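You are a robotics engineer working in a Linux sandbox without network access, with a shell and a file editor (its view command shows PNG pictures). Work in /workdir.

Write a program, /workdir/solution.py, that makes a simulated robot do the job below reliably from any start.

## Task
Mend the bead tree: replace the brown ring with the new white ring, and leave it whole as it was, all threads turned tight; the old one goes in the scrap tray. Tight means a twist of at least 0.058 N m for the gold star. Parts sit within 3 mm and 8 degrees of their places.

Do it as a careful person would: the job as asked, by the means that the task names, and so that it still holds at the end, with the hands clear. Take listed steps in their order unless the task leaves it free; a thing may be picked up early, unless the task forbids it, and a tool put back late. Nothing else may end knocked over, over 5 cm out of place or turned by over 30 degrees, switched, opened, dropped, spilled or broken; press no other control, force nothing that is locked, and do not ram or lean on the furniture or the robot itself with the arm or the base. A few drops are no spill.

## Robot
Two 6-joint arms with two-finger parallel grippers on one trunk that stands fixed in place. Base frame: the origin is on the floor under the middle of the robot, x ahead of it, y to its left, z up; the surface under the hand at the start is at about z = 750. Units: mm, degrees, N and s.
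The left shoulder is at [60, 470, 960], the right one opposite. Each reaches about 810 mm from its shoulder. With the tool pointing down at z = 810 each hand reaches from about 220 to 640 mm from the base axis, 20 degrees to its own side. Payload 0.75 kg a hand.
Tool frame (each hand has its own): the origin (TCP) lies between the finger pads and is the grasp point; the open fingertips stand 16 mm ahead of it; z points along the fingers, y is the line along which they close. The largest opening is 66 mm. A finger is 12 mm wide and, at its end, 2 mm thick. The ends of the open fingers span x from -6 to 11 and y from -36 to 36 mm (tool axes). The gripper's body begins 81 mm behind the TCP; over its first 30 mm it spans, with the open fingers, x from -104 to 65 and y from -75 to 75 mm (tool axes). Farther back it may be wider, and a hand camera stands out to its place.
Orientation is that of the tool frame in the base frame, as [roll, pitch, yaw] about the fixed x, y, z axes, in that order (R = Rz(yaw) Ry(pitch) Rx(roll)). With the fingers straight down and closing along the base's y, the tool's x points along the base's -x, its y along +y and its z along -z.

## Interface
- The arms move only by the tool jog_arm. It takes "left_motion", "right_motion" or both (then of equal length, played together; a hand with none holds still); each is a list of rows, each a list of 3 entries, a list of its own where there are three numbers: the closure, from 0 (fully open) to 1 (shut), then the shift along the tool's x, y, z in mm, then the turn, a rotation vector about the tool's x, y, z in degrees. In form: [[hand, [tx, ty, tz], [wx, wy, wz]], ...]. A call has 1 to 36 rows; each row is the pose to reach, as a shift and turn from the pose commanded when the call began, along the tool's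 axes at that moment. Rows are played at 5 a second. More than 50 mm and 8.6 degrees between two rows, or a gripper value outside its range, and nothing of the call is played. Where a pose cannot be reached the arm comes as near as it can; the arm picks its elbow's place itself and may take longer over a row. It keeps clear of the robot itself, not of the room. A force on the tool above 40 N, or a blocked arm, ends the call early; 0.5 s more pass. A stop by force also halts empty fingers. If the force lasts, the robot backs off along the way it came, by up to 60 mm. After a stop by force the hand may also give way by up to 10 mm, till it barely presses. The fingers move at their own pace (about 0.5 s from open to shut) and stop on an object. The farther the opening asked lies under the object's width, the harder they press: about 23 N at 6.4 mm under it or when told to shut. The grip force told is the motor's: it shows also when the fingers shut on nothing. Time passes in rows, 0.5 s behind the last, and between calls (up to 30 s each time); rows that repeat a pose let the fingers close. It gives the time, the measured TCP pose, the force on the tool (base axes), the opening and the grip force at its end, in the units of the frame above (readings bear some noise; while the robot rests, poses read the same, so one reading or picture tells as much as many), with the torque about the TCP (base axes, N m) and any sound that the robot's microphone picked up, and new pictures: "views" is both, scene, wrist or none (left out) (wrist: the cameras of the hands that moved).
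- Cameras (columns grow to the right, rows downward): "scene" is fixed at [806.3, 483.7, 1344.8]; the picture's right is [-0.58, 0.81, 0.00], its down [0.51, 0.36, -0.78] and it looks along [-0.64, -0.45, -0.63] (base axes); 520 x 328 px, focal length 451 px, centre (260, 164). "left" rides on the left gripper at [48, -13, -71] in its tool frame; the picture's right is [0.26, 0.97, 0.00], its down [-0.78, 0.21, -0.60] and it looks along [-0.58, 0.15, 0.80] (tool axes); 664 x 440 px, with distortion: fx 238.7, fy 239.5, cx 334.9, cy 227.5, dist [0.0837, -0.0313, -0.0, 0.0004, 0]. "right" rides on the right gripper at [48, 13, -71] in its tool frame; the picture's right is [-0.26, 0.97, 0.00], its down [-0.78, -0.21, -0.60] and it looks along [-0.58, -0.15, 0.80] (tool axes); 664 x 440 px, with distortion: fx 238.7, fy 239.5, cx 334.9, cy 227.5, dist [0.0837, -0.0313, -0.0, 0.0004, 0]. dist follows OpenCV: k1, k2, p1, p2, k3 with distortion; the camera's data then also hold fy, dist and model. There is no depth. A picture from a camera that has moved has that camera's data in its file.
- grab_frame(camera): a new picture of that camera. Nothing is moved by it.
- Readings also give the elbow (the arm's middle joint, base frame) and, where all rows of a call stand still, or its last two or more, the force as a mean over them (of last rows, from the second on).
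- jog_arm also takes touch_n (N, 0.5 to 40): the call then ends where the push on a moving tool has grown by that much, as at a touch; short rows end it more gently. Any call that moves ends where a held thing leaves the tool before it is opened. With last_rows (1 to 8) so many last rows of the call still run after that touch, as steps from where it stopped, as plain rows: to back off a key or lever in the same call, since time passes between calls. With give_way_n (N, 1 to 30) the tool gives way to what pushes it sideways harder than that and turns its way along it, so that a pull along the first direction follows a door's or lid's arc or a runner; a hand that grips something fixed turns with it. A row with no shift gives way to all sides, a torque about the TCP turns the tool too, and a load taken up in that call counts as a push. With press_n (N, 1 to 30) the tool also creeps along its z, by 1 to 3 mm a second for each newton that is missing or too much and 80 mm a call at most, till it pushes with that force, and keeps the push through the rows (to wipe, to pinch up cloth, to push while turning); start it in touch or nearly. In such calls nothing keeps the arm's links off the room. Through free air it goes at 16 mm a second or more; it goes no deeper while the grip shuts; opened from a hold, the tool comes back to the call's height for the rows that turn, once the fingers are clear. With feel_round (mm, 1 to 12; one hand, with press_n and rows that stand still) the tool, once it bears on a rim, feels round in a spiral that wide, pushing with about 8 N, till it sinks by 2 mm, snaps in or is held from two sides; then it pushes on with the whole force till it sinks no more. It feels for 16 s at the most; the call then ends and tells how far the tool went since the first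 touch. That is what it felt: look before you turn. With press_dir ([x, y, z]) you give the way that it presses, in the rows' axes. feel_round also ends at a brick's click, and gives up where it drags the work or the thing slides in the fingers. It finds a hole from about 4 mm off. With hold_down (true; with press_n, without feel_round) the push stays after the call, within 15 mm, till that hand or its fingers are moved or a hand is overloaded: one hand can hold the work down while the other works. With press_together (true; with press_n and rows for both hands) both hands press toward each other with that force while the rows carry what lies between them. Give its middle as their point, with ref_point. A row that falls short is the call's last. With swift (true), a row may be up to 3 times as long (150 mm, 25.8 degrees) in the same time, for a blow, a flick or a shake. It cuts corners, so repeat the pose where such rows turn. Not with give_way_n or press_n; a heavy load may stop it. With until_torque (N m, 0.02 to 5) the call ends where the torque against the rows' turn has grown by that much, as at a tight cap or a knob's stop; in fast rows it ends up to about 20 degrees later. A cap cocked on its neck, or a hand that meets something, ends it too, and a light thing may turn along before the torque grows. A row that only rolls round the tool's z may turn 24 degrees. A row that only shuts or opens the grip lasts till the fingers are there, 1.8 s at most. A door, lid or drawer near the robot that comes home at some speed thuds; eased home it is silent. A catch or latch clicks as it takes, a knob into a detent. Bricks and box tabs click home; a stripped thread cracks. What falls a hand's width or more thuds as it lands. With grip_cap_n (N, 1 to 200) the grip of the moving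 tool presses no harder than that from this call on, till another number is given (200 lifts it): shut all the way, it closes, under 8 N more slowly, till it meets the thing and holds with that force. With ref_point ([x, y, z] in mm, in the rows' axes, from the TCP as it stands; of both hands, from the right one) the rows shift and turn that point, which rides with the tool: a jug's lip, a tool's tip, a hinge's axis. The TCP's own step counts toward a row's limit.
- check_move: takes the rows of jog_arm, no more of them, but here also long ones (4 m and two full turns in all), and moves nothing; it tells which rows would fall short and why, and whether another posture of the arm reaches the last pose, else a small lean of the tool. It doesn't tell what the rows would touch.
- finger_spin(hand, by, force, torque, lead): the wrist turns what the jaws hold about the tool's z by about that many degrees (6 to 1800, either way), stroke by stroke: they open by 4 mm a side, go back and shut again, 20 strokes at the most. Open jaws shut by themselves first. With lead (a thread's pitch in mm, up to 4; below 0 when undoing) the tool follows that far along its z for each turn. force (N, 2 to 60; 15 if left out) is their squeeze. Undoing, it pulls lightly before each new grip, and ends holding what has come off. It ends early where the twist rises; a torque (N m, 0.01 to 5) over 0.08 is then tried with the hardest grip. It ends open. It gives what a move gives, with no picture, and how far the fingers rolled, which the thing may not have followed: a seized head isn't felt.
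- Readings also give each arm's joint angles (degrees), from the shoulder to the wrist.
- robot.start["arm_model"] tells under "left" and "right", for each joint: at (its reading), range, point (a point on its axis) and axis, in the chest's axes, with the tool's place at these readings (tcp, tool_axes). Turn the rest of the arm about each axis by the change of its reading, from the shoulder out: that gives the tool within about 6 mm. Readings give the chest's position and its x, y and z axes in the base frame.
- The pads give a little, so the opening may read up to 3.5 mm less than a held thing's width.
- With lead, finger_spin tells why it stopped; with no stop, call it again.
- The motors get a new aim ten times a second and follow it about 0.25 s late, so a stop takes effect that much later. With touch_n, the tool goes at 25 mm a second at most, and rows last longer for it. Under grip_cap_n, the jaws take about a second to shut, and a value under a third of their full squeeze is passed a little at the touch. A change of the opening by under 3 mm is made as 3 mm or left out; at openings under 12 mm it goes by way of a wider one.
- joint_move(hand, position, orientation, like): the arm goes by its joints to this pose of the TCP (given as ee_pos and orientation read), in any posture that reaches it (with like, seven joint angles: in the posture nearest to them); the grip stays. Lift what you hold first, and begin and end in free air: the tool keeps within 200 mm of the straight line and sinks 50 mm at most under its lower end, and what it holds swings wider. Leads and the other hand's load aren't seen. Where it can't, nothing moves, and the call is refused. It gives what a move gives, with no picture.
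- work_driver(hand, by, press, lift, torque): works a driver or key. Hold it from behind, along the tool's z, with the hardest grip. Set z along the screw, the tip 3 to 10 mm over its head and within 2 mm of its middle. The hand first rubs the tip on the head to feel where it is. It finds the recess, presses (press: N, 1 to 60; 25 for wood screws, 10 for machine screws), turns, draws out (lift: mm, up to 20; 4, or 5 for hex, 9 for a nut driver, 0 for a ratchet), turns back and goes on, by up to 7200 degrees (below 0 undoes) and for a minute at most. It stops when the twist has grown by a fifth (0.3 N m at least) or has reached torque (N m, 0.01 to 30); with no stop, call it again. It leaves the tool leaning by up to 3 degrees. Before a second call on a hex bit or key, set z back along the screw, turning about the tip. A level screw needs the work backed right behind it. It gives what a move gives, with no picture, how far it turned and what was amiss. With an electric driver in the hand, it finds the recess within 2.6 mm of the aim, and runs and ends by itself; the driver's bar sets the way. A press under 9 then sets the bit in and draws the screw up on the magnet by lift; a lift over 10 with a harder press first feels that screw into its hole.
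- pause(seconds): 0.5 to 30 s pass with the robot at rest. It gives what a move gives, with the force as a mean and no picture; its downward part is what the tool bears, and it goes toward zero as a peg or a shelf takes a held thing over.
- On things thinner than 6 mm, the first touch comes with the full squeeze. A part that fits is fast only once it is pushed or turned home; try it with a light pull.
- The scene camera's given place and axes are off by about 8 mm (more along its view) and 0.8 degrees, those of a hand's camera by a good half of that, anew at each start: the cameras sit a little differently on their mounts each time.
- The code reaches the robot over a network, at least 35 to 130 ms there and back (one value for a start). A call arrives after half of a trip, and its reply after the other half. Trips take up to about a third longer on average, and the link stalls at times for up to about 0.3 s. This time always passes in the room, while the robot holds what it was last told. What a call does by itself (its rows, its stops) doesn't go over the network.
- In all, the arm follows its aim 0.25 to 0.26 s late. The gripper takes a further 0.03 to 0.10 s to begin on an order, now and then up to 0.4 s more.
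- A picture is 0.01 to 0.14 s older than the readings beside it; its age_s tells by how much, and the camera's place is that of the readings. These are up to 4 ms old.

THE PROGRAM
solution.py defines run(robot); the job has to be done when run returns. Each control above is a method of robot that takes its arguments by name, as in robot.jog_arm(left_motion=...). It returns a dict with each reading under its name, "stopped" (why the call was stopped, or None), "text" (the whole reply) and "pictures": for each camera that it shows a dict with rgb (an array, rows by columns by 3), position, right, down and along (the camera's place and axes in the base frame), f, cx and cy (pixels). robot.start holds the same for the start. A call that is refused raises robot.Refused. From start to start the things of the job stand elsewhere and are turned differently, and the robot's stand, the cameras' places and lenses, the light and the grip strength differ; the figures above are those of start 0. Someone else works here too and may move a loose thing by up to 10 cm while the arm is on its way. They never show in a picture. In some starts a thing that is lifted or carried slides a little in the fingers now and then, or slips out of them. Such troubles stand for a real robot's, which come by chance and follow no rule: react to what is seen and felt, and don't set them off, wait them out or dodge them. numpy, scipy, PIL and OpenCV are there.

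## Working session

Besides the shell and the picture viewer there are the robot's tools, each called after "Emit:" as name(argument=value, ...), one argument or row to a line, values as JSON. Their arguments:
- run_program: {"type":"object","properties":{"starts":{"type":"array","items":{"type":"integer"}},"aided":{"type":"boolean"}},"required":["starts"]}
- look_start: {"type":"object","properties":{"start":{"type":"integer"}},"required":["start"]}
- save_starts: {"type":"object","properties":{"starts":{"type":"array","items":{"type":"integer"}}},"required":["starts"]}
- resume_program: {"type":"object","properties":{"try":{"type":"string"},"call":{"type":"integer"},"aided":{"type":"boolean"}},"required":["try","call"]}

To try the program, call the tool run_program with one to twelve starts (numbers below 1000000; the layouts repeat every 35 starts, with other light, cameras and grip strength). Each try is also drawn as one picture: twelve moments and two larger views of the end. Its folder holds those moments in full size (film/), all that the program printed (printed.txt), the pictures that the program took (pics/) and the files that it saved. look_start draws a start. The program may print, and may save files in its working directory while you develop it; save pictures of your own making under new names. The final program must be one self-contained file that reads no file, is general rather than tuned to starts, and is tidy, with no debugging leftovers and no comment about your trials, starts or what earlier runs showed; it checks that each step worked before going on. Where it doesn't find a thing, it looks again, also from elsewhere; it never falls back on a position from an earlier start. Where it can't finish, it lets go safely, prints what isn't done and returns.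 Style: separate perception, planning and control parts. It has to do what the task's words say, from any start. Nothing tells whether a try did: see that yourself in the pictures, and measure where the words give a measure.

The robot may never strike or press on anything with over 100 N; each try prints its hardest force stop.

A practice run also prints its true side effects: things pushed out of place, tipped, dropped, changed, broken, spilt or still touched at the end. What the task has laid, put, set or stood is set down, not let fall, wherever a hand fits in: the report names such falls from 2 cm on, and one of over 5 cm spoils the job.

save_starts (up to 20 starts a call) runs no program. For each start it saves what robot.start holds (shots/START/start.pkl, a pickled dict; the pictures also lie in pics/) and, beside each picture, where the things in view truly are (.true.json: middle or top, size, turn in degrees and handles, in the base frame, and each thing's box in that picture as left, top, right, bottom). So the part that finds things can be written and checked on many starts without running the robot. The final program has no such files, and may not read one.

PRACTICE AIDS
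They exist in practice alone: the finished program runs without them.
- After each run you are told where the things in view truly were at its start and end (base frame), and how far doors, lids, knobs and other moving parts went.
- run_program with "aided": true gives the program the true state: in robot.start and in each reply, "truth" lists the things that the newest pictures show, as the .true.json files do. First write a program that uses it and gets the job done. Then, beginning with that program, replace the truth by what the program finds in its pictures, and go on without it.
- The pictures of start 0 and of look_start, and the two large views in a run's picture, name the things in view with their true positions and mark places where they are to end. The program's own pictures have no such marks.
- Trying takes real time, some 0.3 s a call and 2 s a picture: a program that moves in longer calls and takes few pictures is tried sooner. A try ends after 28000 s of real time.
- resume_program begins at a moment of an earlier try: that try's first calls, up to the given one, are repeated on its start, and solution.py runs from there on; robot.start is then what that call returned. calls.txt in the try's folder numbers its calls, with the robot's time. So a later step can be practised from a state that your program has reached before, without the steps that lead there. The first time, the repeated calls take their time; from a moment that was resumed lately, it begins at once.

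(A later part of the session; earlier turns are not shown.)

```bash
cd /workdir && cat src/d_control.py src/e_plan.py
```

```text
# ---------------------------------------------------------------------------
# Control
# ---------------------------------------------------------------------------

DOWN = np.diag([-1.0, 1.0, -1.0])
FULL_OPENING = 66.0
FINGERTIPS = np.array([0.0, 0.0, TIP_Z])
JOINTS = [0, 1, 3, 4, 5, 6]


class Trouble(Exception):
    """The job cannot be finished."""


class Mishap(Exception):
    """A step went wrong and may be tried again."""


class Arm:
    """Kinematics of one arm, from the model that the robot gives."""

    def __init__(self, start, side):
        model, chest = start["arm_model"][side], np.array(start["chest position"], float)
        self.home = np.array(model["at"], float)[JOINTS]
        self.limits = np.array(model["range"], float)[JOINTS]
        self.axes = unit(np.array(model["axis"])[JOINTS])
        self.points = np.array(model["point"])[JOINTS] + chest
        self.tool = pose(Rotation.from_matrix(np.array(model["tool_axes"]).T).as_matrix(),
                         np.array(model["tcp"]) + chest)
        self.shoulder, elbow, wrist = self.points[1], self.points[2], self.points[4]
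        self.span = np.linalg.norm(elbow - self.shoulder) + np.linalg.norm(wrist - elbow)
        self.wrist_in_tool = apply(inverse(self.tool), wrist)
        self.roll_sense = -np.sign(self.axes[5] @ self.tool[:3, 2])     # the arms mirror each other

    def forward(self, angles):
        """Tool pose and its change (mm, degrees) for each degree of each joint."""
        frame, axes, points = np.eye(4), [], []
        rotations = turn(self.axes * (angles - self.home)[:, None])
        for axis, point, rot in zip(self.axes, self.points, rotations):
            axes.append(frame[:3, :3] @ axis)
            points.append(apply(frame, point))
            frame = frame @ pose(rot, point - rot @ point)
        tool = frame @ self.tool
        levers = np.radians(np.cross(axes, tool[:3, 3] - np.array(points)))
        return tool, np.vstack([levers.T, np.array(axes).T])

    def solve(self, target, angles):
        angles = np.array(angles, float)
        for _ in range(40):
            tool, jacobian = self.forward(angles)
            error = pose_error(tool, target)
            if abs(error).max() < 0.005:
                break
            step = np.linalg.solve(jacobian.T @ jacobian + 1e-3 * np.eye(6), jacobian.T @ error)
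            angles += step * min(1.0, 15 / abs(step).max())
            angles[2] = max(angles[2], 13.0)
        return angles

    def spare_reach(self, target):
        """How much farther (mm) the arm could stretch at this tool pose."""
        return self.span - np.linalg.norm(apply(target, self.wrist_in_tool) - self.shoulder)


def pose_error(now, target):
    return np.r_[target[:3, 3] - now[:3, 3], turn_of(target[:3, :3] @ now[:3, :3].T)]


class Hand:
    """One arm with its gripper and camera.

    Poses are the tool's as read, turned by the lean that the camera has shown it to have.
    Friction holds each joint until its command leads by DEAD_BAND; moves allow for that.
    """

    DEAD_BAND = np.array([0.27, 0.54, 0.36, 0.08, 0.08, 0.22])
    STIFFNESS = np.array([4.1, 3.5])        # of shoulder and elbow, N m for each degree of lead
    IDLE_TORQUE = np.array([0.5, 0.1])      # what these two read without any lead
    ROLL_LIMIT = 170.0
    SPARE_REACH = 25.0      # a straighter arm reads its own friction as a great force
    EASY_REACH = 50.0       # with this much to spare the arm is steady enough for fine work

    def __init__(self, robot, side):
        self.robot, self.side = robot, side
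        self.arm = Arm(robot.start, side)
        self.mount = nominal_mount(side)
        self.lean = np.eye(3)               # with the arm stretched along the base's x
        self.closure = 0.0
        self.take_in(robot.start)
        self.aim = self.angles.copy()       # the joint angles that are commanded

    def take_in(self, reply):
        """Keep a reply's readings; the joint angles are sharpened by the finer pose reading."""
        self.reply = reply
        self.reading = pose(Rotation.from_euler("xyz", reply[f"{self.side}_orientation"],
                                                degrees=True).as_matrix(), reply[f"{self.side}_ee_pos"])
        self.opening = float(reply[f"{self.side}_width"])
        angles = np.array(reply[f"{self.side}_joint angles"], float)[JOINTS]
        tool, jacobian = self.arm.forward(angles)
        weight = np.array([1, 1, 1, 3, 3, 3.0])
        jacobian = jacobian * weight[:, None]
        self.angles = angles + np.linalg.solve(jacobian.T @ jacobian + 9 * np.eye(6),
                                               jacobian.T @ (pose_error(tool, self.reading) * weight))

    def swing(self, frame):
        """How the arm is turned about its shoulder when the tool is there; the lean turns with it."""
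        x, y, _ = frame[:3, 3] - self.arm.shoulder
        return turn([0, 0, np.degrees(np.arctan2(y, x))])

    def leant(self, frame, lean):
        swing = self.swing(frame)
        return pose(swing @ lean @ swing.T @ frame[:3, :3], frame[:3, 3])

    def add_lean(self, rot):
        swing = self.swing(self.reading)
        self.lean = swing.T @ rot @ swing @ self.lean

    @property
    def pose(self):
        return self.leant(self.reading, self.lean)

    @property
    def roll_angle(self):
        """The last joint's angle, anticlockwise as seen from the wrist."""
        return self.arm.roll_sense * self.angles[5]

    def as_read(self, target):
        return self.leant(target, self.lean.T)

    def picture(self):
        self.stay(views="wrist")
        return self.reply["pictures"][self.side]

    def look(self):
        picture = self.picture()
        return View(picture, self.pose @ self.mount, finger_bodies(self.pose, self.opening))

    def spare_reach(self, target):
        return self.arm.spare_reach(self.as_read(target))

    def within_reach(self, target, point=FINGERTIPS, hinge=None):
        """A pose leant about a point of the tool (and a given axis) until the arm reaches it."""
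        pivot = apply(target, point)
        axis = unit(np.cross(UP, self.arm.shoulder - pivot))
        if hinge is not None and abs(hinge @ axis) > 0.4:
            axis = hinge * np.sign(hinge @ axis)
        for angle in np.arange(0, 45, 0.25):
            leant = shift(*pivot) @ pose(turn(angle * axis)) @ shift(*-pivot) @ target
            if self.spare_reach(leant) >= self.SPARE_REACH:
                return leant
        raise Trouble("a place is out of reach")

    def felt_lead(self):
        """How far the commands of shoulder and elbow lead, as the force reading shows it."""
        levers = np.degrees(self.jacobian(self.arm.wrist_in_tool)[:3, 1:3]) / 1000
        return (self.IDLE_TORQUE - np.array(self.reply[f"{self.side}_ft_force"]) @ levers) / self.STIFFNESS

    def play(self, rows, **options):
        """Send rows and let the arm come to rest; a stop that wasn't asked for is a mishap."""
        self.take_in(self.robot.jog_arm(**{f"{self.side}_motion": rows + rows[-1:] * 2}, **options))
        stopped = self.reply["stopped"]
        if stopped:
            self.aim = self.angles + np.r_[0, self.felt_lead(), 0, 0, 0]
            if "until_torque" not in options or "torque" not in stopped:
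                raise Mishap(stopped)
        return bool(stopped)

    def stay(self, **options):
        self.play([[self.closure, [0, 0, 0], [0, 0, 0]]], **options)

    def command(self, aims):
        """Take the joint commands through these aims, one a row."""
        origin = inverse(self.arm.forward(self.aim)[0])
        steps = [origin @ self.arm.forward(aim)[0] for aim in aims]
        self.play([[self.closure, step[:3, 3].tolist(), turn_of(step).tolist()] for step in steps])
        self.note_aim(aims[-1])

    def note_aim(self, aim):
        self.aim = np.clip(aim, self.angles - 3, self.angles + 3)

    def follow(self, path):
        """Go through joint angles, each joint led by its dead band in the way that it goes."""
        band = self.DEAD_BAND * (0.8 if len(path) > 2 else 1.0)     # a joint under way sticks less
        lead, leads = np.zeros(6), []
        for step in np.diff(path, axis=0):
            going = (abs(step) > 1e-3) & (abs(path - path[0]).max(axis=0) > 0.025)
            lead = np.where(going, np.sign(step) * band, lead)
            leads.append(lead)
        aims = list(path[1:] + leads)
        self.command([path[0] + leads[0]] + aims if len(aims) > 1 else aims)
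        known = (lead != 0) | [0, 1, 1, 0, 0, 0]
        lead[1:3] = self.felt_lead()
        self.aim += (0.7 if len(path) > 2 else 0.3) * known * (self.angles + lead - self.aim)

    def line(self, target, pace):
        """Joint angles along the straight way to a pose, rolling the way that the wrist can."""
        start, goal = self.arm.forward(self.angles)[0], self.as_read(target)
        way = goal[:3, 3] - self.reading[:3, 3]
        swing = turn_of(aligning(self.reading[:3, 2], goal[:3, 2]))
        shortest = turn_of(self.reading[:3, :3].T @ turn(-swing) @ goal[:3, :3])[2]
        for twist in (shortest, shortest - np.copysign(360, shortest)):
            count = int(max(np.linalg.norm(way) / pace, np.linalg.norm([*swing, twist]) / 6.5)) + 1
            path = [self.angles]
            for share in np.arange(1, count + 1) / count:
                rot = turn(share * swing) @ start[:3, :3] @ turn([0, 0, share * twist])
                path.append(self.arm.solve(pose(rot, start[:3, 3] + share * way), path[-1]))
            if abs(path[-1][5]) < self.ROLL_LIMIT + 4:
        raise Mishap("the wrist cannot turn that far")

    def move(self, target, pace=25.0):
        """Go straight to a pose, pace mm a row."""
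        target = self.within_reach(target)
        path = self.line(target, pace)
        while len(path) > 33:
            self.follow(path[:31])
            path = self.line(target, pace)
        self.follow(path)

    def rest(self):
        """Bring the commands back to where the joints are, so that nothing creeps or pushes."""
        self.command([self.angles])

    def jacobian(self, point):
        jacobian = self.arm.forward(self.angles)[1]
        jacobian[:3] += np.radians(np.cross(jacobian[3:].T, self.reading[:3, :3] @ point)).T
        return jacobian

    def settle(self, target, across=0.7, along=1.2, tilt=1.0):
        """Nudge the fingertips to within these mm, and the tool's axes to within tilt, of a pose."""
        target = self.within_reach(target)
        for _ in range(16):
            error = np.r_[apply(target, FINGERTIPS) - apply(self.pose, FINGERTIPS), pose_error(self.pose, target)[3:]]
            if np.linalg.norm(error[:2]) < across and abs(error[2]) < along and abs(error[3:]).max() < tilt:
                return
            if np.linalg.norm(error[:3]) > 6 or np.linalg.norm(error[3:]) > 3:
                self.move(target, 8.0)
            else:
                self.follow(np.array([self.angles, self.angles + 0.8 * self.nudge(error)]))

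    def nudge(self, error):
        """The joint steps that best undo an error of the fingertips with few joints moving."""
        weight = np.array([1, 1, 0.7, 0.6, 0.6, 0.3])
        jacobian, error = self.jacobian(FINGERTIPS) * weight[:, None], error * weight
        unsteady = 0.07 ** 2 * (jacobian ** 2).sum(axis=0)
        best = (error @ error, np.zeros(6))
        for choice in range(1, 64):
            used = np.flatnonzero([choice >> k & 1 for k in range(6)])
            part = jacobian[:, used]
            step = np.zeros(6)
            step[used] = np.linalg.solve(part.T @ part + 0.05 * np.eye(len(used)), part.T @ error)
            cost = ((jacobian @ step - error) ** 2).sum() + 0.5 * unsteady[used].sum()
            best = min(best, (cost, step), key=lambda option: option[0])
        return best[1]

    def borne(self):
        """Whether something under the hand pushes back with a few newtons."""
        return self.felt_lead()[0] > self.DEAD_BAND[1] + 0.45

    def laden(self):
        """Whether the rising hand carries a few newtons."""
        return self.felt_lead()[0] < -self.DEAD_BAND[1] - 0.3

    def lower(self, point, goal, step=1.3):
        """Take a point of the tool the last way down to a goal, by the shoulder, while the wrist steers.

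        Returns whether it got there; if not, something bears it.
        """
        for _ in range(40):
            error = goal - apply(self.pose, point)
            if error[2] > -0.3 or self.borne():
                return error[2] > -0.3
            jacobian, (shoulder, elbow) = self.jacobian(point), self.felt_lead()
            stride = np.clip(-error[2], 0.7, step) / -jacobian[2, 1]
            steer = np.linalg.solve(jacobian[:2, 3:5], 0.45 * np.clip(error[:2], -2, 2) - stride * jacobian[:2, 1])
            slack = max(0.8 * self.DEAD_BAND[1] - shoulder, 0)
            self.command([self.aim + [0, stride + 0.7 * slack, 0.5 * (0.1 - elbow), *steer, 0]])
        raise Mishap("the hand does not sink")

    def land(self, depth):
        """Go down until something bears the hand, at most this far; tells whether it did."""
        return not self.lower(FINGERTIPS, apply(self.pose, FINGERTIPS) - depth * UP, 2.0)

    def pull_up(self, height):
        """Raise the command step by step until the hand has risen this far, whatever hangs on it."""
        goal = self.pose[2, 3] + height
        self.move(shift(z=height - 3) @ self.pose, 3.0)
        for _ in range(12):
            if self.pose[2, 3] >= goal:
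                return
            self.command([self.aim + np.linalg.solve(self.jacobian(FINGERTIPS), [0, 0, 2.5, 0, 0, 0])])
        raise Mishap("the hand does not rise")

    def bear_down(self, force):
        """Press straight down on what the fingers hold, each joint led by its share of the load."""
        levers = -np.degrees(self.arm.forward(self.angles)[1][2, 1:3]) / 1000
        lead = np.r_[0, force * levers / self.STIFFNESS + [1.3 * self.DEAD_BAND[1], 0], 0, 0, 0]
        self.command([self.angles + share * lead for share in (0.35, 0.7, 1.0)])

    def jaws(self, opening):
        self.closure = float(np.clip(1 - opening / FULL_OPENING, 0, 1))
        self.stay()

    def roll(self, degrees, pace=22.0, **options):
        """Turn the last joint alone, clockwise as seen from the wrist; tells whether a twist ended it."""
        count = int(abs(degrees) / pace) + 1
        stopped = self.play([[self.closure, [0, 0, 0], [0, 0, degrees * (k + 1) / count]] for k in range(count)],
                            **options)
        if not stopped:
            self.note_aim(self.aim - [0, 0, 0, 0, 0, self.arm.roll_sense * degrees])
        return stopped

    def roll_to(self, angle):
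        if abs(angle - self.roll_angle) > 3:
            self.roll(self.roll_angle - angle)

    def roll_for(self, yaw):
        """The angle of the last joint that gives this yaw here."""
        return wrap(self.roll_angle + yaw - heading_of(self.pose))
# ---------------------------------------------------------------------------
# Planning
# ---------------------------------------------------------------------------

TABLE_HEIGHT = 750.0
TRAVEL_HEIGHT = 145.0       # of the TCP over the table: clear of the whole tree
OVERVIEW_HEIGHT = 250.0
RING_GRIP = np.array([2.5, 0.0, TIP_Z - 2.5])       # where a held ring's middle lies in the tool
STAR_GRIP = np.array([0.0, 0.0, TIP_Z + 17.5])      # where the held star's foot lies
CORNER_GRIP = np.array([-3.5, 0.0, TIP_Z - 3.0])    # in the pads' corner, which is lowest when the hand is pitched back


def down(at, yaw=0.0, point=(0, 0, 0)):
    """The tool pointing straight down, with this point of it at a place."""
    return pose(turn([0, 0, yaw]) @ DOWN, at) @ shift(*-np.asarray(point, float))


def grip_point(shape):
    return STAR_GRIP if shape.slim else RING_GRIP


def opening_for(shape):
    return 40.0 if shape.slim else min(shape.width + 14, FULL_OPENING)


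def between_pads(shape, held):
    """A part's pose in the tool once the jaws have centred it; the star's plate lies flat on them."""
    x, _, z = held[:3, 3]
    if shape is not STAR:
        return pose(held[:3, :3], (x, 0, z))
    return pose(aligning(-UP, held[:3, 2] * [1, 0, 1]) @ DOWN, (x, 0, z))


def placing(held, point, at, yaw=0.0):
    """The tool pose that holds a part (pose held in the tool) level, with a point of it at a place."""
    rot = turn([0, 0, yaw]) @ DOWN
    rot = aligning(rot @ held[:3, 2], UP) @ rot
    return pose(rot, at - rot @ apply(held, point))


def resting_pose(hand, shape, held, spot, yaw):
    """The tool's pose with a held part at a spot, and how far the part's rim then hangs lower."""
    tool = hand.within_reach(placing(held, shape.underside, spot, yaw), apply(held, shape.underside))
    return tool, shape.width / 2 * np.linalg.norm((tool @ held)[:2, 2])


def pitched(tool, point, degrees):
    """A tool pose leant about the line along which the fingers close, camera side down."""
    return tool @ shift(*point) @ pose(turn([0, -degrees, 0])) @ shift(*-point)


def askew(shape, held):
    """Whether a part sits too badly in the fingers to go onto the rod; the star is turned about the tool's axis."""
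    tilt = angle_between(held[:3, 2], -UP)
    return tilt > 5 or abs(held[0, 3]) > 2 or held[2, 3] > STAR_GRIP[2] + 6 if shape is STAR else tilt > 10


def pulled_in(hand, target):
    """A pose brought toward the shoulder until the arm reaches it without leaning."""
    inward = shift(*5 * unit((hand.arm.shoulder - target[:3, 3]) * [1, 1, 0]))
    for _ in range(120):
        if hand.spare_reach(target) >= hand.SPARE_REACH:
            break
        target = inward @ target
    return target


def overview_pose(hand, place, table):
    """A pose from which the hand's camera sees the table round a place."""
    return pulled_in(hand, down([max(place[0] - 10, 250.0), place[1], table + OVERVIEW_HEIGHT]))


def parking_spot(hand, clearance, tree, table):
    """The bare place nearest to the tree that has room for the fingers and is easy to reach."""
    places = Overhead.GRID[::2, ::2].reshape(-1, 2)
    away = np.linalg.norm(places - tree.at[:2], axis=1)
    stretch = np.linalg.norm(places - hand.arm.shoulder[:2], axis=1)
    room = clearance.at(places)
    usable = (away > 110) & (stretch > 260) & (stretch < hand.arm.span - hand.EASY_REACH) & (room > 42)
    if not usable.any():
        return None
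    cost = away + 8 * np.maximum(60 - room, 0)
    return np.r_[places[usable][cost[usable].argmin()], table]


def open_place(hand, clearance, table):
    """The widest bare place where the hand can lean far to both sides, and the heading across the arm there."""
    places = Overhead.GRID.reshape(-1, 2)
    outward = places - hand.arm.shoulder[:2]
    room = np.minimum(clearance.at(places), 125) - 0.5 * np.maximum(abs(np.linalg.norm(outward, axis=1) - 380) - 50, 0)
    best = room.argmax()
    if room[best] < 80:
        raise Trouble("there is no room to stand the star up")
    return np.r_[places[best], table], np.degrees(np.arctan2(*outward[best, ::-1])) + 90


def sliding_way(clearance, frame, cost):
    """The cheapest level shift of the tree in a frame that keeps its plinth off other things."""
    plinth = apply(frame, PLINTH_TOP).reshape(-1, 3)
    needed = np.clip(clearance.at(plinth).min() - 2, 1, 8)
    steps = np.arange(-70.0, 71.0, 5.0)
    ways = [np.array([x, y, 0.0]) for x in steps for y in steps if np.hypot(x, y) <= 70]
    free = [way for way in ways
            if clearance.at(plinth + np.linspace(0, 1, 8)[:, None, None] * way).min() >= needed]
    return min(free, key=cost)


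def fits_wrist(hand, at, yaw):
    """Whether the last joint can take this yaw over a place, with some play left."""
    toward = np.asarray(at)[:2] - hand.arm.shoulder[:2]
    return abs(wrap(yaw - np.degrees(np.arctan2(toward[1], toward[0])))) < hand.ROLL_LIMIT - 15


def clear_of_tree(tool, tree):
    """How far the camera and the gripper's body stay from the tree's axis, or above its top."""
    body = [[x, y, -81] for x in (-104, -60, -20, 20, 65) for y in (-75, -35, 0, 35, 75)]
    camera = [[x, y, -55] for x in (30, 50, 70) for y in (-35, 0, 35)]
    points = apply(tool, body + camera) - tree.at
    top = STAR_SEAT + 33 if tree.top is STAR else ROD_TOP
    return float(np.maximum(np.linalg.norm(points[:, :2], axis=1) - 20, 3 * (points[:, 2] - top)).min())


def ring_grip_yaw(hand, clearance, tree, ring, at):
    """The yaw at which open fingers best fit round a ring on the table."""
    def cost(yaw):
        upright = down(at, yaw, RING_GRIP)
        tool = hand.within_reach(upright, RING_GRIP)
        tips = [[TIP_X, side * (ring.width / 2 + out), TIP_Z] for side in (1, -1) for out in (12, 22)]
        crowding = max(18 - clearance.at(apply(tool, tips)).min(), 0) + max(25 - clear_of_tree(tool, tree), 0)
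        return 10 * crowding + 400 * abs(tool[2, 1]) + 0.2 * abs(yaw)

    return min((yaw for yaw in range(-180, 180, 10) if fits_wrist(hand, at, yaw)), key=cost)


def flat_grip_yaw(hand, at, heading, tree):
    """Of the two yaws that close the fingers along the same line, the one that suits better."""
    def cost(yaw):
        return 10 * max(25 - clear_of_tree(hand.within_reach(down(at, yaw, FINGERTIPS)), tree), 0) + 0.2 * abs(yaw)

    return min((yaw for yaw in (wrap(heading), wrap(heading + 180)) if fits_wrist(hand, at, yaw)), key=cost)
```

```bash
cd /workdir && sed -n 1,330p src/f_job.py
```

```text
# ---------------------------------------------------------------------------
# The job
# ---------------------------------------------------------------------------

class Workplace:
    """What is known of the things on the table, and how the working hand finds out more."""

    def __init__(self, robot):
        self.robot = robot
        self.hands = [Hand(robot, side) for side in ("left", "right")]
        self.hand = self.hands[0]
        self.table = TABLE_HEIGHT
        self.tree = Tree()
        self.tray = None
        self.home = self.tree.at    # where the tree would stand had the hand never shifted it
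        self.places = {}            # where the undersides of loose parts were last seen, by name
        self.load = None            # (shape, pose in the tool) of what the fingers hold
        self.doubt = False          # the part recorded on top of the tree may not be there

    # --- getting about -----------------------------------------------------

    def rise(self, height=None):
        lift = (height or self.table + TRAVEL_HEIGHT) - self.hand.pose[2, 3]
        if lift > 4:
            self.hand.move(shift(z=lift) @ self.hand.pose, 12.0)

    def travel(self, target):
        """Go up, across and down to a pose; a short way needs no more height than its ends have."""
        now, height = self.hand.pose, self.table + TRAVEL_HEIGHT
        near = np.linalg.norm(now[:2, 3] - target[:2, 3]) < 50
        if near:
            height = min(height, max(now[2, 3], target[2, 3]))
        self.rise(height)
        if height > target[2, 3] + 8:
            self.hand.move(shift(z=height - target[2, 3]) @ target)
        self.hand.move(target, 12.0 if near or height > target[2, 3] + 8 else 25.0)

    def withdraw(self, hand):
        hand.move(down([320.0, 0.8 * hand.arm.shoulder[1], self.table + 290]))

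    def scene_view(self):
        return View(self.robot.grab_frame(camera="scene")["pictures"]["scene"])

    def overview(self, place):
        self.travel(overview_pose(self.hand, place, self.table))
        return self.hand.look()

    def overviews(self, near, spot):
        """Views round a place, then round the places that spot finds from the scene camera, then all over."""
        for offset in ((0, 0), (-70, 0), (70, 0)):
            yield self.overview(near[:2] + offset)
        self.withdraw(self.hand)
        for place in spot(self.scene_view()):
            yield self.overview(place)
        for offset in ((0, 150), (0, -150), (-110, 150), (-110, -150), (110, 150), (110, -150), (-50, 320), (-50, -320)):
            yield self.overview(self.tree.at[:2] + offset)

    # --- finding things ----------------------------------------------------

    def prepare(self):
        """Choose the hand that reaches the tree best, and get to know its camera."""
        for hand in self.hands:
            self.withdraw(hand)
        views = [self.scene_view()] + [View(hand.picture()) for hand in self.hands]
        views += [View(picture) for picture in self.robot.start["pictures"].values()]
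        sightings = [found for view in views for found in spot_trees(view, self.tree.model, self.table)]
        self.tree.frame = max(sightings, key=lambda found: found[0])[1] if sightings else shift(400, 0, self.table)
        self.home = self.tree.at
        self.hand = max(self.hands, key=lambda hand: hand.spare_reach(down(self.tree.at)))
        self.calibrate()
        self.find_tree()
        rings = spot_rings(views[0], WHITE_RING, self.table)
        self.places[WHITE_RING.name] = np.r_[rings[0][1] if rings else self.tree.at[:2], self.table]
        self.tray = spot_tray(views[0], self.table)

    def calibrate(self):
        hand = self.hand
        for offset in ((-120, 140), (-120, -140), (-60, 220), (-160, 0)):
            self.travel(pulled_in(hand, down(self.tree.at + [*offset, 170])))
            pictures = []
            for opening in (FULL_OPENING, 33.0):
                hand.jaws(opening)
                pictures.append((hand.picture(), hand.opening))
            hand.mount, quality = find_mount(pictures, hand.side)
            hand.jaws(FULL_OPENING)
            if quality > 0.75:
                return
        raise Trouble("the fingertips are not clear in the hand's camera")

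    def find_tree(self):
        """Search for the tree and measure it."""
        tree, shifted = self.tree, self.tree.at - self.home

        def spot(view):
            return [frame[:2, 3] for _, frame in spot_trees(view, tree.model, self.table)]

        try:
            for view in self.overviews(tree.at, spot):
                for place in spot(view)[:2]:
                    tree.frame = shift(*place, self.table - TABLE_LEVEL) @ pose(tree.frame[:3, :3])
                    self.travel(down([*place, self.table + TRAVEL_HEIGHT + 20]))
                    if self.survey_tree(self.hand.look(), 40.0, 8.0) and self.survey_tree(self.tree_view()):
                        return
        finally:
            self.home = tree.at - shifted
        raise Trouble("the tree is not to be found")

    def tree_view(self):
        """A view from where the tree's rod or star shows well."""
        offset = [5, 0, 110] if self.load else [-15, 0, 103] if self.tree.top is STAR else [-32, 0, 75]
        self.travel(down(self.tree.at + offset))
        return self.hand.look()

    def survey_tree(self, view, reach=14.0, tilt=1.5):
        """Measure the tree, if it shows; as it stands upright, this also tells how the hand leans."""
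        hand, tree = self.hand, self.tree
        fit = tree.survey(view, self.measure_load(view), reach, tilt)
        if fit.match < 0.5:
            return False
        in_tool = inverse(hand.pose) @ fit.frame
        hand.add_lean(aligning(fit.axis, UP))
        fit.frame = hand.pose @ in_tool
        tree.accept(fit)
        self.table = tree.at[2] + TABLE_LEVEL
        return True

    def check_tree(self):
        if not self.survey_tree(self.tree_view()):
            self.find_tree()

    def track_tree(self, reach=0.0, lifted=0.0):
        """Measure the tree and the load in one picture."""
        view = self.hand.look()
        fit = self.tree.track(view, self.measure_load(view), reach, lifted)
        if fit.match < 0.4:
            raise Mishap("the tree is not where it was")
        self.tree.accept(fit)

    def check_top(self):
        """Strike the top part from the tree's record if it isn't there."""
        if self.tree.lacks_top(self.tree_view()):
            self.tree.parts.pop()
        self.doubt = False

    def measure_load(self, view):
        """Bring the load's pose in the tool up to date; returns it as a list of bodies."""
        if not self.load:
            return []
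        shape, held = self.load
        fit = fit_held(view, shape, self.hand.pose @ held, self.tree.bodies)
        if fit.match < 0.35 or not self.holds():
            raise Mishap(f"the {shape.name} is not seen in the fingers")
        self.load = shape, inverse(self.hand.pose) @ fit.frame
        return fit.bodies

    def holds(self):
        return self.hand.opening > self.load[0].width - 4

    def load_on_tree(self):
        """Where the middle of the load's underside is in the tree's frame."""
        shape, held = self.load
        return apply(inverse(self.tree.frame) @ self.hand.pose @ held, shape.underside)

    def room_round_tree(self):
        """Look down on the tree; returns the clearance round it and its plinth's pose in that view."""
        self.check_tree()
        above = down(self.tree.at + [-10, 0, TABLE_LEVEL + OVERVIEW_HEIGHT])
        self.travel(self.hand.within_reach(above, apply(inverse(above), self.tree.at)))
        view = self.hand.look()
        plinth = self.tree.plinth_in(view)
        return Clearance(plain_table(view, self.table, [(PLINTH_BULK, plinth), (TREE_CONE, plinth)])), plinth

    def views_beside_tree(self):
        toward = np.sign(self.hand.arm.shoulder[1])
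        for x, y in ((-75, 170), (-75, 290), (20, 170), (-75, -170)):
            yield self.overview(self.tree.at[:2] + [x, y * toward])

    def free_spot(self):
        for view in self.views_beside_tree():
            spot = parking_spot(self.hand, Clearance(plain_table(view, self.table)), self.tree, self.table)
            if spot is not None:
                return spot
        raise Trouble("there is no room on the table")

    def find_tray(self):
        def spot(view):
            tray = spot_tray(view, self.table)
            return [] if tray is None else [tray[:2, 3]]

        for view in self.overviews(self.tree.at if self.tray is None else self.tray[:3, 3], spot):
            self.tray = spot_tray(view, self.table)
            if self.tray is not None:
                return
        raise Trouble("the scrap tray is not to be found")

    def find_loose(self, shape):
        """Search the table for a part; returns its shape as it rests, its pose and the view that shows it."""
        def spot(view):
            found = spot_stars(view, self.table) if shape is STAR else spot_rings(view, shape, self.table)
            return [place for _, place in found if np.linalg.norm(place - self.tree.at[:2]) > 25
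                    and self.hand.spare_reach(down([*place, self.table])) > -80]

        last = self.places.get(shape.name, self.tree.on_rod(TABLE_LEVEL))
        for view in self.overviews(last, spot):
            fits = [fit_loose(view, way, np.r_[place, last[2]] - way.underside)
                    for place in spot(view) for way in (STAR_POSTURES if shape is STAR else [shape])]
            fit = max(fits, key=lambda f: f.match, default=None)
            if fit and fit.match > (0.72 if shape is STAR else 0.55):
                way = fit.parts[0][0]
                at = view.on_level(view.project(fit.at), last[2] - way.underside[2])[0]
                self.places[shape.name] = at + way.underside
                return way, shift(*at) @ spin(heading_of(fit.frame)), view
        raise Trouble(f"the {shape.name} is not to be found")


class Job(Workplace):
    """Takes the tree apart down to the brown ring and builds it up again, with one hand."""

    TRIES = 8
    STROKES = 30
    PRESS = 8.0                     # N on the star while it is turned
    SNUG, TIGHT = 0.08, 0.14        # N m
    LAST_TURN = 150.0               # in these last degrees of its thread the star may already be free
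    STANDING_UP = (-35.0, 57.0)     # how the hand is pitched to take the fallen star and to stand it
    SEARCH = [(0, 0), (0, 0), (0, 0), (1.1, 0), (-1.1, 0), (0, 1.1), (0, -1.1), (2, 0), (-2, 0)]

    def steps(self):
        """The job as (what it achieves, action)s."""
        upper = (TOP_RING, BLUE_RING, RED_RING)
        return ([("finding the tree", self.prepare), ("drawing the tree into easy reach", self.draw_near)]
                + [(f"taking off the {part.name}", partial(self.set_aside, part)) for part in (STAR, *upper)]
                + [("putting the brown ring in the scrap tray", self.scrap)]
                + [(f"putting on the {ring.name}", partial(self.put_on, ring)) for ring in (WHITE_RING, *upper[::-1])]
                + [("screwing the gold star on tight", self.crown), ("sliding the tree back", self.slide_back)])

    def attempt(self, action):
        for tried in range(self.TRIES):
            try:
                if tried:
                    self.recover()
                return action()
            except (Mishap, self.robot.Refused) as mishap:
                print(f"Trying again: {mishap}")
        raise Trouble("it went wrong too often")

    def get_clear(self):
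        """Find out whether the load is still held, and get the hand up into free air."""
        hand, tree = self.hand, self.tree
        hand.rest()
        if self.load and self.load[0] is tree.top:
            self.load = None
        elif self.load and not self.holds():
            shape, self.load = self.load[0], None
            self.places[shape.name] = np.r_[hand.pose[:2, 3], self.table]
            if shape is not FALLEN_STAR:
                tree.add(shape)
                self.doubt = True
        if not self.load and hand.closure == 1:
            hand.jaws(hand.opening + 14)
            self.doubt = self.doubt or tree.top is STAR
        self.rise()

    def recover(self):
        self.get_clear()
        if self.doubt:
            self.hand.jaws(FULL_OPENING)
            self.check_top()

    def clear_away(self):
        """Set down whatever is still held, and take the hand out of the way."""
        self.get_clear()
        if self.load:
            self.set_down(self.free_spot())
            self.rise()
        self.withdraw(self.hand)

    # --- picking up and setting down ---------------------------------------

    def grip(self, shape, frame):
        """Shut the fingers on a part that lies between them, and take it as the load."""
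        hand = self.hand
        hand.jaws(0)
        if not shape.width - 3.5 < hand.opening < shape.width + 2.5:
            raise Mishap(f"the fingers missed the {shape.name}")
        self.load = shape, between_pads(shape, inverse(hand.pose) @ frame)
        self.places.pop(shape.name, None)

    def release(self):
        shape = self.load[0]
        self.hand.rest()
        if not self.holds():
            raise Mishap(f"the {shape.name} has slipped out")
        self.hand.jaws(shape.width + 8 if shape is BROWN_RING else opening_for(shape))
        self.load = None

    def pick_up(self, shape):
        """Get a part into the fingers, wherever it is and however it rests."""
        if self.tree.top is shape:
            self.unscrew() if shape is STAR else self.lift_off(shape)
        for _ in range(self.TRIES):
            if not self.load:
                self.take_from_table(*self.find_loose(shape))
            elif self.load[0] is FALLEN_STAR:
                self.stand_up()
            else:
                return
        raise Mishap("the star does not stay upright")

    def fetch(self, shape):
        """Get a part squarely into the fingers; one that sits askew is set down and taken anew."""
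        self.pick_up(shape)
        if askew(*self.load):
            self.set_down(self.free_spot())
            self.pick_up(shape)

    def lift_off(self, ring):
        hand, tree = self.hand, self.tree
        self.check_tree()
        hand.jaws(opening_for(ring))
        hand.move(down(tree.on_rod(ROD_TOP + 12), 0, RING_GRIP), 12.0)
        self.track_tree(8.0)
        hand.move(down(tree.top_frame[:3, 3] + 3 * UP, 0, RING_GRIP), 6.0)
        self.track_tree()
        hand.settle(down(tree.top_frame[:3, 3], 0, RING_GRIP), across=1.0)
        self.grip(ring, tree.top_frame)
        tree.parts.pop()
        hand.move(shift(z=ROD_TOP + 10 - self.load_on_tree()[2]) @ hand.pose, 4.0)
        self.track_tree(5.0)

    def take_from_table(self, shape, frame, view):
```

```bash
cd /workdir && sed -n 331,660p src/f_job.py
```

```text
        """Lift a loose part; a star that rests on two points is only pushed over onto its face."""
        hand, at = self.hand, frame[:3, 3]
        if shape in STAR_POSTURES:
            yaw = flat_grip_yaw(hand, at, heading_of(frame), self.tree)
        else:
            bulk = Shape("ring with a margin", [cylinder(shape.width / 2 + 7, -4.5, 4.5, GREY)])
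            yaw = ring_grip_yaw(hand, Clearance(plain_table(view, self.table, [(bulk, frame)])), self.tree, shape, at)
        frame = self.straddle(shape, at, yaw, grip_point(shape))
        if shape in TIPPED_STARS:
            away = np.copysign(30, hand.pose[:3, 1] @ (at - self.tree.at))
            hand.move(hand.pose @ shift(y=away), 4.0)
        else:
            self.lift(shape, frame)

    def straddle(self, shape, at, yaw, point, pitch=0.0):
        """Bring the open fingers round a loose part, looking again at each stage; returns its pose."""
        hand = self.hand

        def grasp():
            return hand.within_reach(pitched(down(at, yaw, point), point, pitch), point)

        hand.jaws(opening_for(shape))
        self.travel(grasp() @ shift(z=-50))
        for reach, back in ((25.0, 22.0), (6.0, 6.0), (3.0, 0.0)):
            fit = fit_loose(hand.look(), shape, at, reach)
            if fit.match < 0.55:
                raise Mishap(f"the {shape.name} is not where it was")
            at = fit.at
            if shape in STAR_POSTURES:
                yaw += wrap(heading_of(fit.frame) - yaw, 180)
            if back:
                hand.move(shift(z=back) @ grasp(), 6.0)
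        hand.settle(shift(z=3.5) @ grasp(), across=0.8 if shape.slim else 1.2, along=2.5, tilt=1.2)
        hand.lower(point, at, 2.0)
        return fit.frame

    def lift(self, shape, frame):
        self.grip(shape, frame)
        self.hand.move(shift(z=15) @ self.hand.pose, 4.0)
        self.measure_load(self.hand.look())

    def stand_up(self):
        """Lay the fallen star in the open, take it with the hand pitched one way and stand it pitched the other."""
        hand, (back, forth) = self.hand, self.STANDING_UP
        plain = np.any([plain_table(view, self.table) for view in self.views_beside_tree()], axis=0)
        middle, heading = open_place(hand, Clearance(plain), self.table)
        along = turn([0, 0, heading]) @ [60, 0, 0]
        yaw = heading if self.load[1][0, 0] < 0 else heading - 180
        self.hover_over(middle - along, yaw)
        self.lay(middle - along, yaw)
        at = self.places[STAR.name] - FALLEN_STAR.underside
        self.lift(FALLEN_STAR, self.straddle(FALLEN_STAR, at, heading, CORNER_GRIP, back))
        self.travel(pitched(down(middle + along + (SIDE_POINTS + 12) * UP, heading, CORNER_GRIP), CORNER_GRIP, forth))
        if not hand.land(22.0):
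            raise Mishap("nothing bears the star")
        self.places[STAR.name] = np.r_[apply(hand.pose, CORNER_GRIP)[:2], self.table]
        self.release()
        hand.move(shift(z=10) @ hand.pose @ shift(z=-25), 6.0)

    def hover_over(self, spot, yaw):
        """Bring the load over a spot; returns the view from there and the load's bodies."""
        self.travel(shift(z=35) @ resting_pose(self.hand, *self.load, spot, yaw)[0])
        view = self.hand.look()
        return view, self.measure_load(view)

    def lay(self, spot, yaw):
        """Lower the load until the surface at a spot bears it, let go, and see that it stays there."""
        hand, shape = self.hand, self.load[0]
        target, sag = resting_pose(hand, *self.load, spot, yaw)
        hand.move(shift(z=sag + 9) @ target, 6.0)
        if not hand.land(22.0):
            raise Mishap(f"nothing bears the {shape.name}")
        foot = apply(hand.pose @ self.load[1], shape.underside) - sag * UP
        if foot[2] > spot[2] + 8:
            raise Mishap(f"the {shape.name} finds no level place")
        self.places[shape.name] = foot
        self.release()
        hand.move(hand.pose @ shift(z=-25), 6.0)
        fit = fit_loose(hand.look(), shape, foot - shape.underside)
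        if fit.match < 0.45:
            raise Mishap(f"the {shape.name} has not stayed where it was put")
        self.places[shape.name] = fit.at + shape.underside

    def set_down(self, spot):
        self.hover_over(spot, 0.0)
        self.lay(spot, 0.0)

    def set_aside(self, shape):
        spot = self.free_spot()
        self.pick_up(shape)
        self.set_down(spot)

    def scrap(self):
        hand = self.hand
        if self.tray is None or not self.load:
            self.find_tray()
        if self.tree.top is BROWN_RING:
            self.lift_off(BROWN_RING)
        elif not self.load:
            _, frame, view = self.find_loose(BROWN_RING)
            if lies_in(self.tray, frame[:3, 3]):
                return
            self.take_from_table(BROWN_RING, frame, view)
        self.travel(pulled_in(hand, down([self.tray[0, 3] + 25, self.tray[1, 3], self.table + TRAVEL_HEIGHT + 20])))
        self.tray = spot_tray(hand.look(), self.table)
        if self.tray is None:
            raise Mishap("the scrap tray is not where it was")
        yaw = flat_grip_yaw(hand, self.tray[:3, 3], heading_of(self.tray) + 90, self.tree)
        view, load = self.hover_over(self.tray[:3, 3], yaw)
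        fit = fit_tray(view, self.tray, load)
        if fit.match < 0.4:
            raise Mishap("the scrap tray is not under the hand")
        self.tray = fit.frame
        self.lay(fit.at, yaw)
        if not lies_in(self.tray, self.places[BROWN_RING.name]):
            raise Mishap("the brown ring has missed the tray")

    # --- the rod -----------------------------------------------------------

    def thread_on(self, taken):
        """Lower the load's hole onto the rod, at one place after another until it has taken."""
        hand, tree = self.hand, self.tree
        bottom = self.load[0].underside

        def hover(height):
            return placing(self.load[1], bottom, tree.on_rod(ROD_TOP + height))

        for offset in self.SEARCH:
            aside = np.r_[offset, 0]
            self.travel(hover(45))
            self.track_tree(15.0)
            if askew(*self.load):
                raise Mishap(f"the {self.load[0].name} has shifted in the fingers")
            hand.move(shift(*aside) @ hover(10), 6.0)
            self.track_tree(5.0)
            hand.settle(shift(*aside) @ hover(4), across=0.8, along=2.0)
            self.track_tree()
            hand.lower(apply(self.load[1], bottom), tree.on_rod(ROD_TOP - 5.5) + aside)
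            self.track_tree(5.0)
            if taken():
                return
            hand.move(shift(z=ROD_TOP + 10 - self.load_on_tree()[2]) @ hand.pose, 4.0)
        raise Mishap("the hole does not find the rod")

    def put_on(self, ring):
        hand, tree = self.hand, self.tree
        if tree.top is ring:
            return
        self.check_tree()
        self.fetch(ring)
        self.thread_on(lambda: self.load_on_tree()[2] < ROD_TOP - 3.5)
        seat = RING_HEIGHT * (len(tree.parts) - 0.5)
        while self.load_on_tree()[2] > seat + 9 and not hand.borne():
            height = max(self.load_on_tree()[2] - 15, seat + 5)
            hand.move(placing(self.load[1], ring.underside, tree.on_rod(height)), 3.0)
            self.track_tree()
        hand.land(14.0)
        self.track_tree()
        if self.load_on_tree()[2] > seat + 4:
            raise Mishap(f"the {ring.name} sticks on the rod")
        self.release()
        tree.add(ring)
        self.doubt = True
        self.check_top()
        if tree.top is not ring:
            raise Mishap(f"the {ring.name} is not seen on the tree")

    # --- the star ----------------------------------------------------------

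    def star_grip(self, yaw=0.0):
        """The tool upright over the rod, with the fingertips at the middle of the star's plate."""
        return down(self.tree.on_rod(self.tree.star_height), yaw, STAR_GRIP)

    def reach_for_star(self):
        """Bring the open fingers down round the star on the tree."""
        self.check_tree()
        self.hand.jaws(opening_for(STAR))
        self.hand.move(shift(z=12) @ self.star_grip(), 10.0)
        self.track_tree(8.0)
        self.hand.move(self.star_grip(), 5.0)

    def take_star(self, sense=0):
        """Centre on the star and shut the fingers on it, with the wrist wound up for turning this way."""
        hand, tree = self.hand, self.tree

        def wind_up():
            angle = hand.roll_for(heading_of(tree.top_frame))
            options = [a for a in angle + np.arange(-360, 361, 180) if abs(a) < hand.ROLL_LIMIT]
            hand.roll_to(max(options, key=lambda a: sense * a if sense else -abs(a - hand.roll_angle)))

        wind_up()
        self.track_tree(6.0)
        wind_up()
        upright = self.star_grip(heading_of(hand.pose))
        hand.settle(hand.within_reach(upright, hinge=upright[:3, 1]), across=0.8, along=2.0, tilt=0.8)
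        self.grip(STAR, tree.top_frame)

    def turn_star(self, degrees, press=PRESS, **options):
        """Turn the star clockwise as far as the wrist allows, pressing so that the plinth stays put.

        Tells whether a twist ended it.
        """
        hand, before = self.hand, self.hand.roll_angle
        hand.bear_down(press)
        stopped = hand.roll(np.clip(degrees, before - hand.ROLL_LIMIT, before + hand.ROLL_LIMIT), **options)
        self.tree.turn_star(before - hand.roll_angle)
        return stopped

    def star_lifts(self):
        """Pull at the star and see whether it leaves the tree; if the tree comes along, it is set down."""
        hand, tree = self.hand, self.tree
        standing, before = tree.at[2], self.load_on_tree()[2]
        hand.pull_up(7.0)
        risen, laden = self.load_on_tree()[2] - before, hand.laden()
        star = tree.parts.pop()
        try:
            self.track_tree(5.0, risen)
            free = self.load_on_tree()[2] - before > risen / 2
        except Mishap:
            free = not laden
        if not free:
            tree.parts.append(star)
            tree.frame = shift(z=standing - tree.at[2]) @ tree.frame
            hand.land(risen + 6)
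        return free

    def unscrew(self):
        self.reach_for_star()
        for _ in range(self.STROKES):
            self.take_star(-1)
            left, stroke = self.tree.thread_left, self.hand.ROLL_LIMIT - self.hand.roll_angle
            self.turn_star(self.LAST_TURN - left if stroke < left < stroke + self.LAST_TURN else -stroke)
            if self.tree.thread_left < 10 and self.star_lifts():
                self.hand.move(shift(z=10) @ self.hand.pose, 3.0)
                return
            self.release()
        raise Trouble("the star does not come off")

    def start_thread(self):
        """Turn the star that has been set on the rod; tells whether the thread holds it."""
        hand, tree = self.hand, self.tree
        x, y, height = self.load_on_tree()
        if np.hypot(x, y) > 2.5 or height > ROD_TOP - 0.3:
            return False
        tree.add(STAR, heading_of(inverse(tree.frame) @ hand.pose @ self.load[1]))
        self.turn_star(200, self.PRESS / 2, pace=12.0, until_torque=self.SNUG)
        if not self.star_lifts():
            self.release()
            return True
        hand.move(shift(z=4) @ hand.pose, 3.0)
        hand.roll_to(hand.roll_for(0.0))
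        return False

    def crown(self):
        if self.tree.top is STAR:
            self.reach_for_star()
        else:
            self.check_tree()
            self.fetch(STAR)
            self.thread_on(self.start_thread)
        snug = False
        for _ in range(self.STROKES):
            self.take_star(1)
            tight = snug and self.turn_star(90, pace=3.0, until_torque=self.TIGHT)
            snug = not snug and self.turn_star(360, pace=12.0, until_torque=self.SNUG)
            self.release()
            if tight:
                break
        else:
            raise Trouble("the star does not get tight")
        if self.tree.star_height > STAR_SEAT + 1.2:
            self.unscrew()
            raise Mishap("the star jams before it is down")
        self.check_tree()

    # --- the whole tree ----------------------------------------------------

    def slide_tree(self, cost):
        """Slide the tree by its star, the way that costs least."""
        hand, tree = self.hand, self.tree
        way = sliding_way(*self.room_round_tree(), cost)
        if np.linalg.norm(way) < 8:
            return
        before = tree.at
        self.reach_for_star()
        if np.linalg.norm(tree.at - before) > 10:
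            raise Mishap("the tree has been moved")
        self.take_star()
        on_tree = inverse(hand.pose) @ tree.frame
        try:
            hand.move(shift(*way) @ hand.pose, 3.0)
        finally:
            tree.frame = shift(*(apply(hand.pose @ on_tree, [0, 0, 0]) - tree.at)[:2]) @ tree.frame
        hand.land(10.0)
        self.release()
        self.check_tree()

    def lacking_reach(self, way, wanted):
        return max(wanted - self.hand.spare_reach(shift(*way) @ self.star_grip()), 0)

    def draw_near(self):
        hand = self.hand
        if self.lacking_reach(np.zeros(3), hand.EASY_REACH) > 15:
            self.slide_tree(lambda way: self.lacking_reach(way, hand.EASY_REACH) + 0.1 * np.linalg.norm(way))

    def slide_back(self):
        if np.linalg.norm(self.tree.at - self.home) > 20:
            self.slide_tree(lambda way: np.linalg.norm(self.tree.at + way - self.home)
                            + 5 * self.lacking_reach(way, self.hand.SPARE_REACH - 5))


def run(robot):
    job = Job(robot)
    steps = job.steps()
    try:
        while steps:
            job.attempt(steps[0][1])
            steps.pop(0)
    except Trouble as trouble:
        print(f"Giving up: {trouble}. Not done: {', '.join(name for name, _ in steps)}.")
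    try:
        job.attempt(job.clear_away)
    except Trouble as trouble:
        print(f"The hand could not be cleared away: {trouble}.")
```

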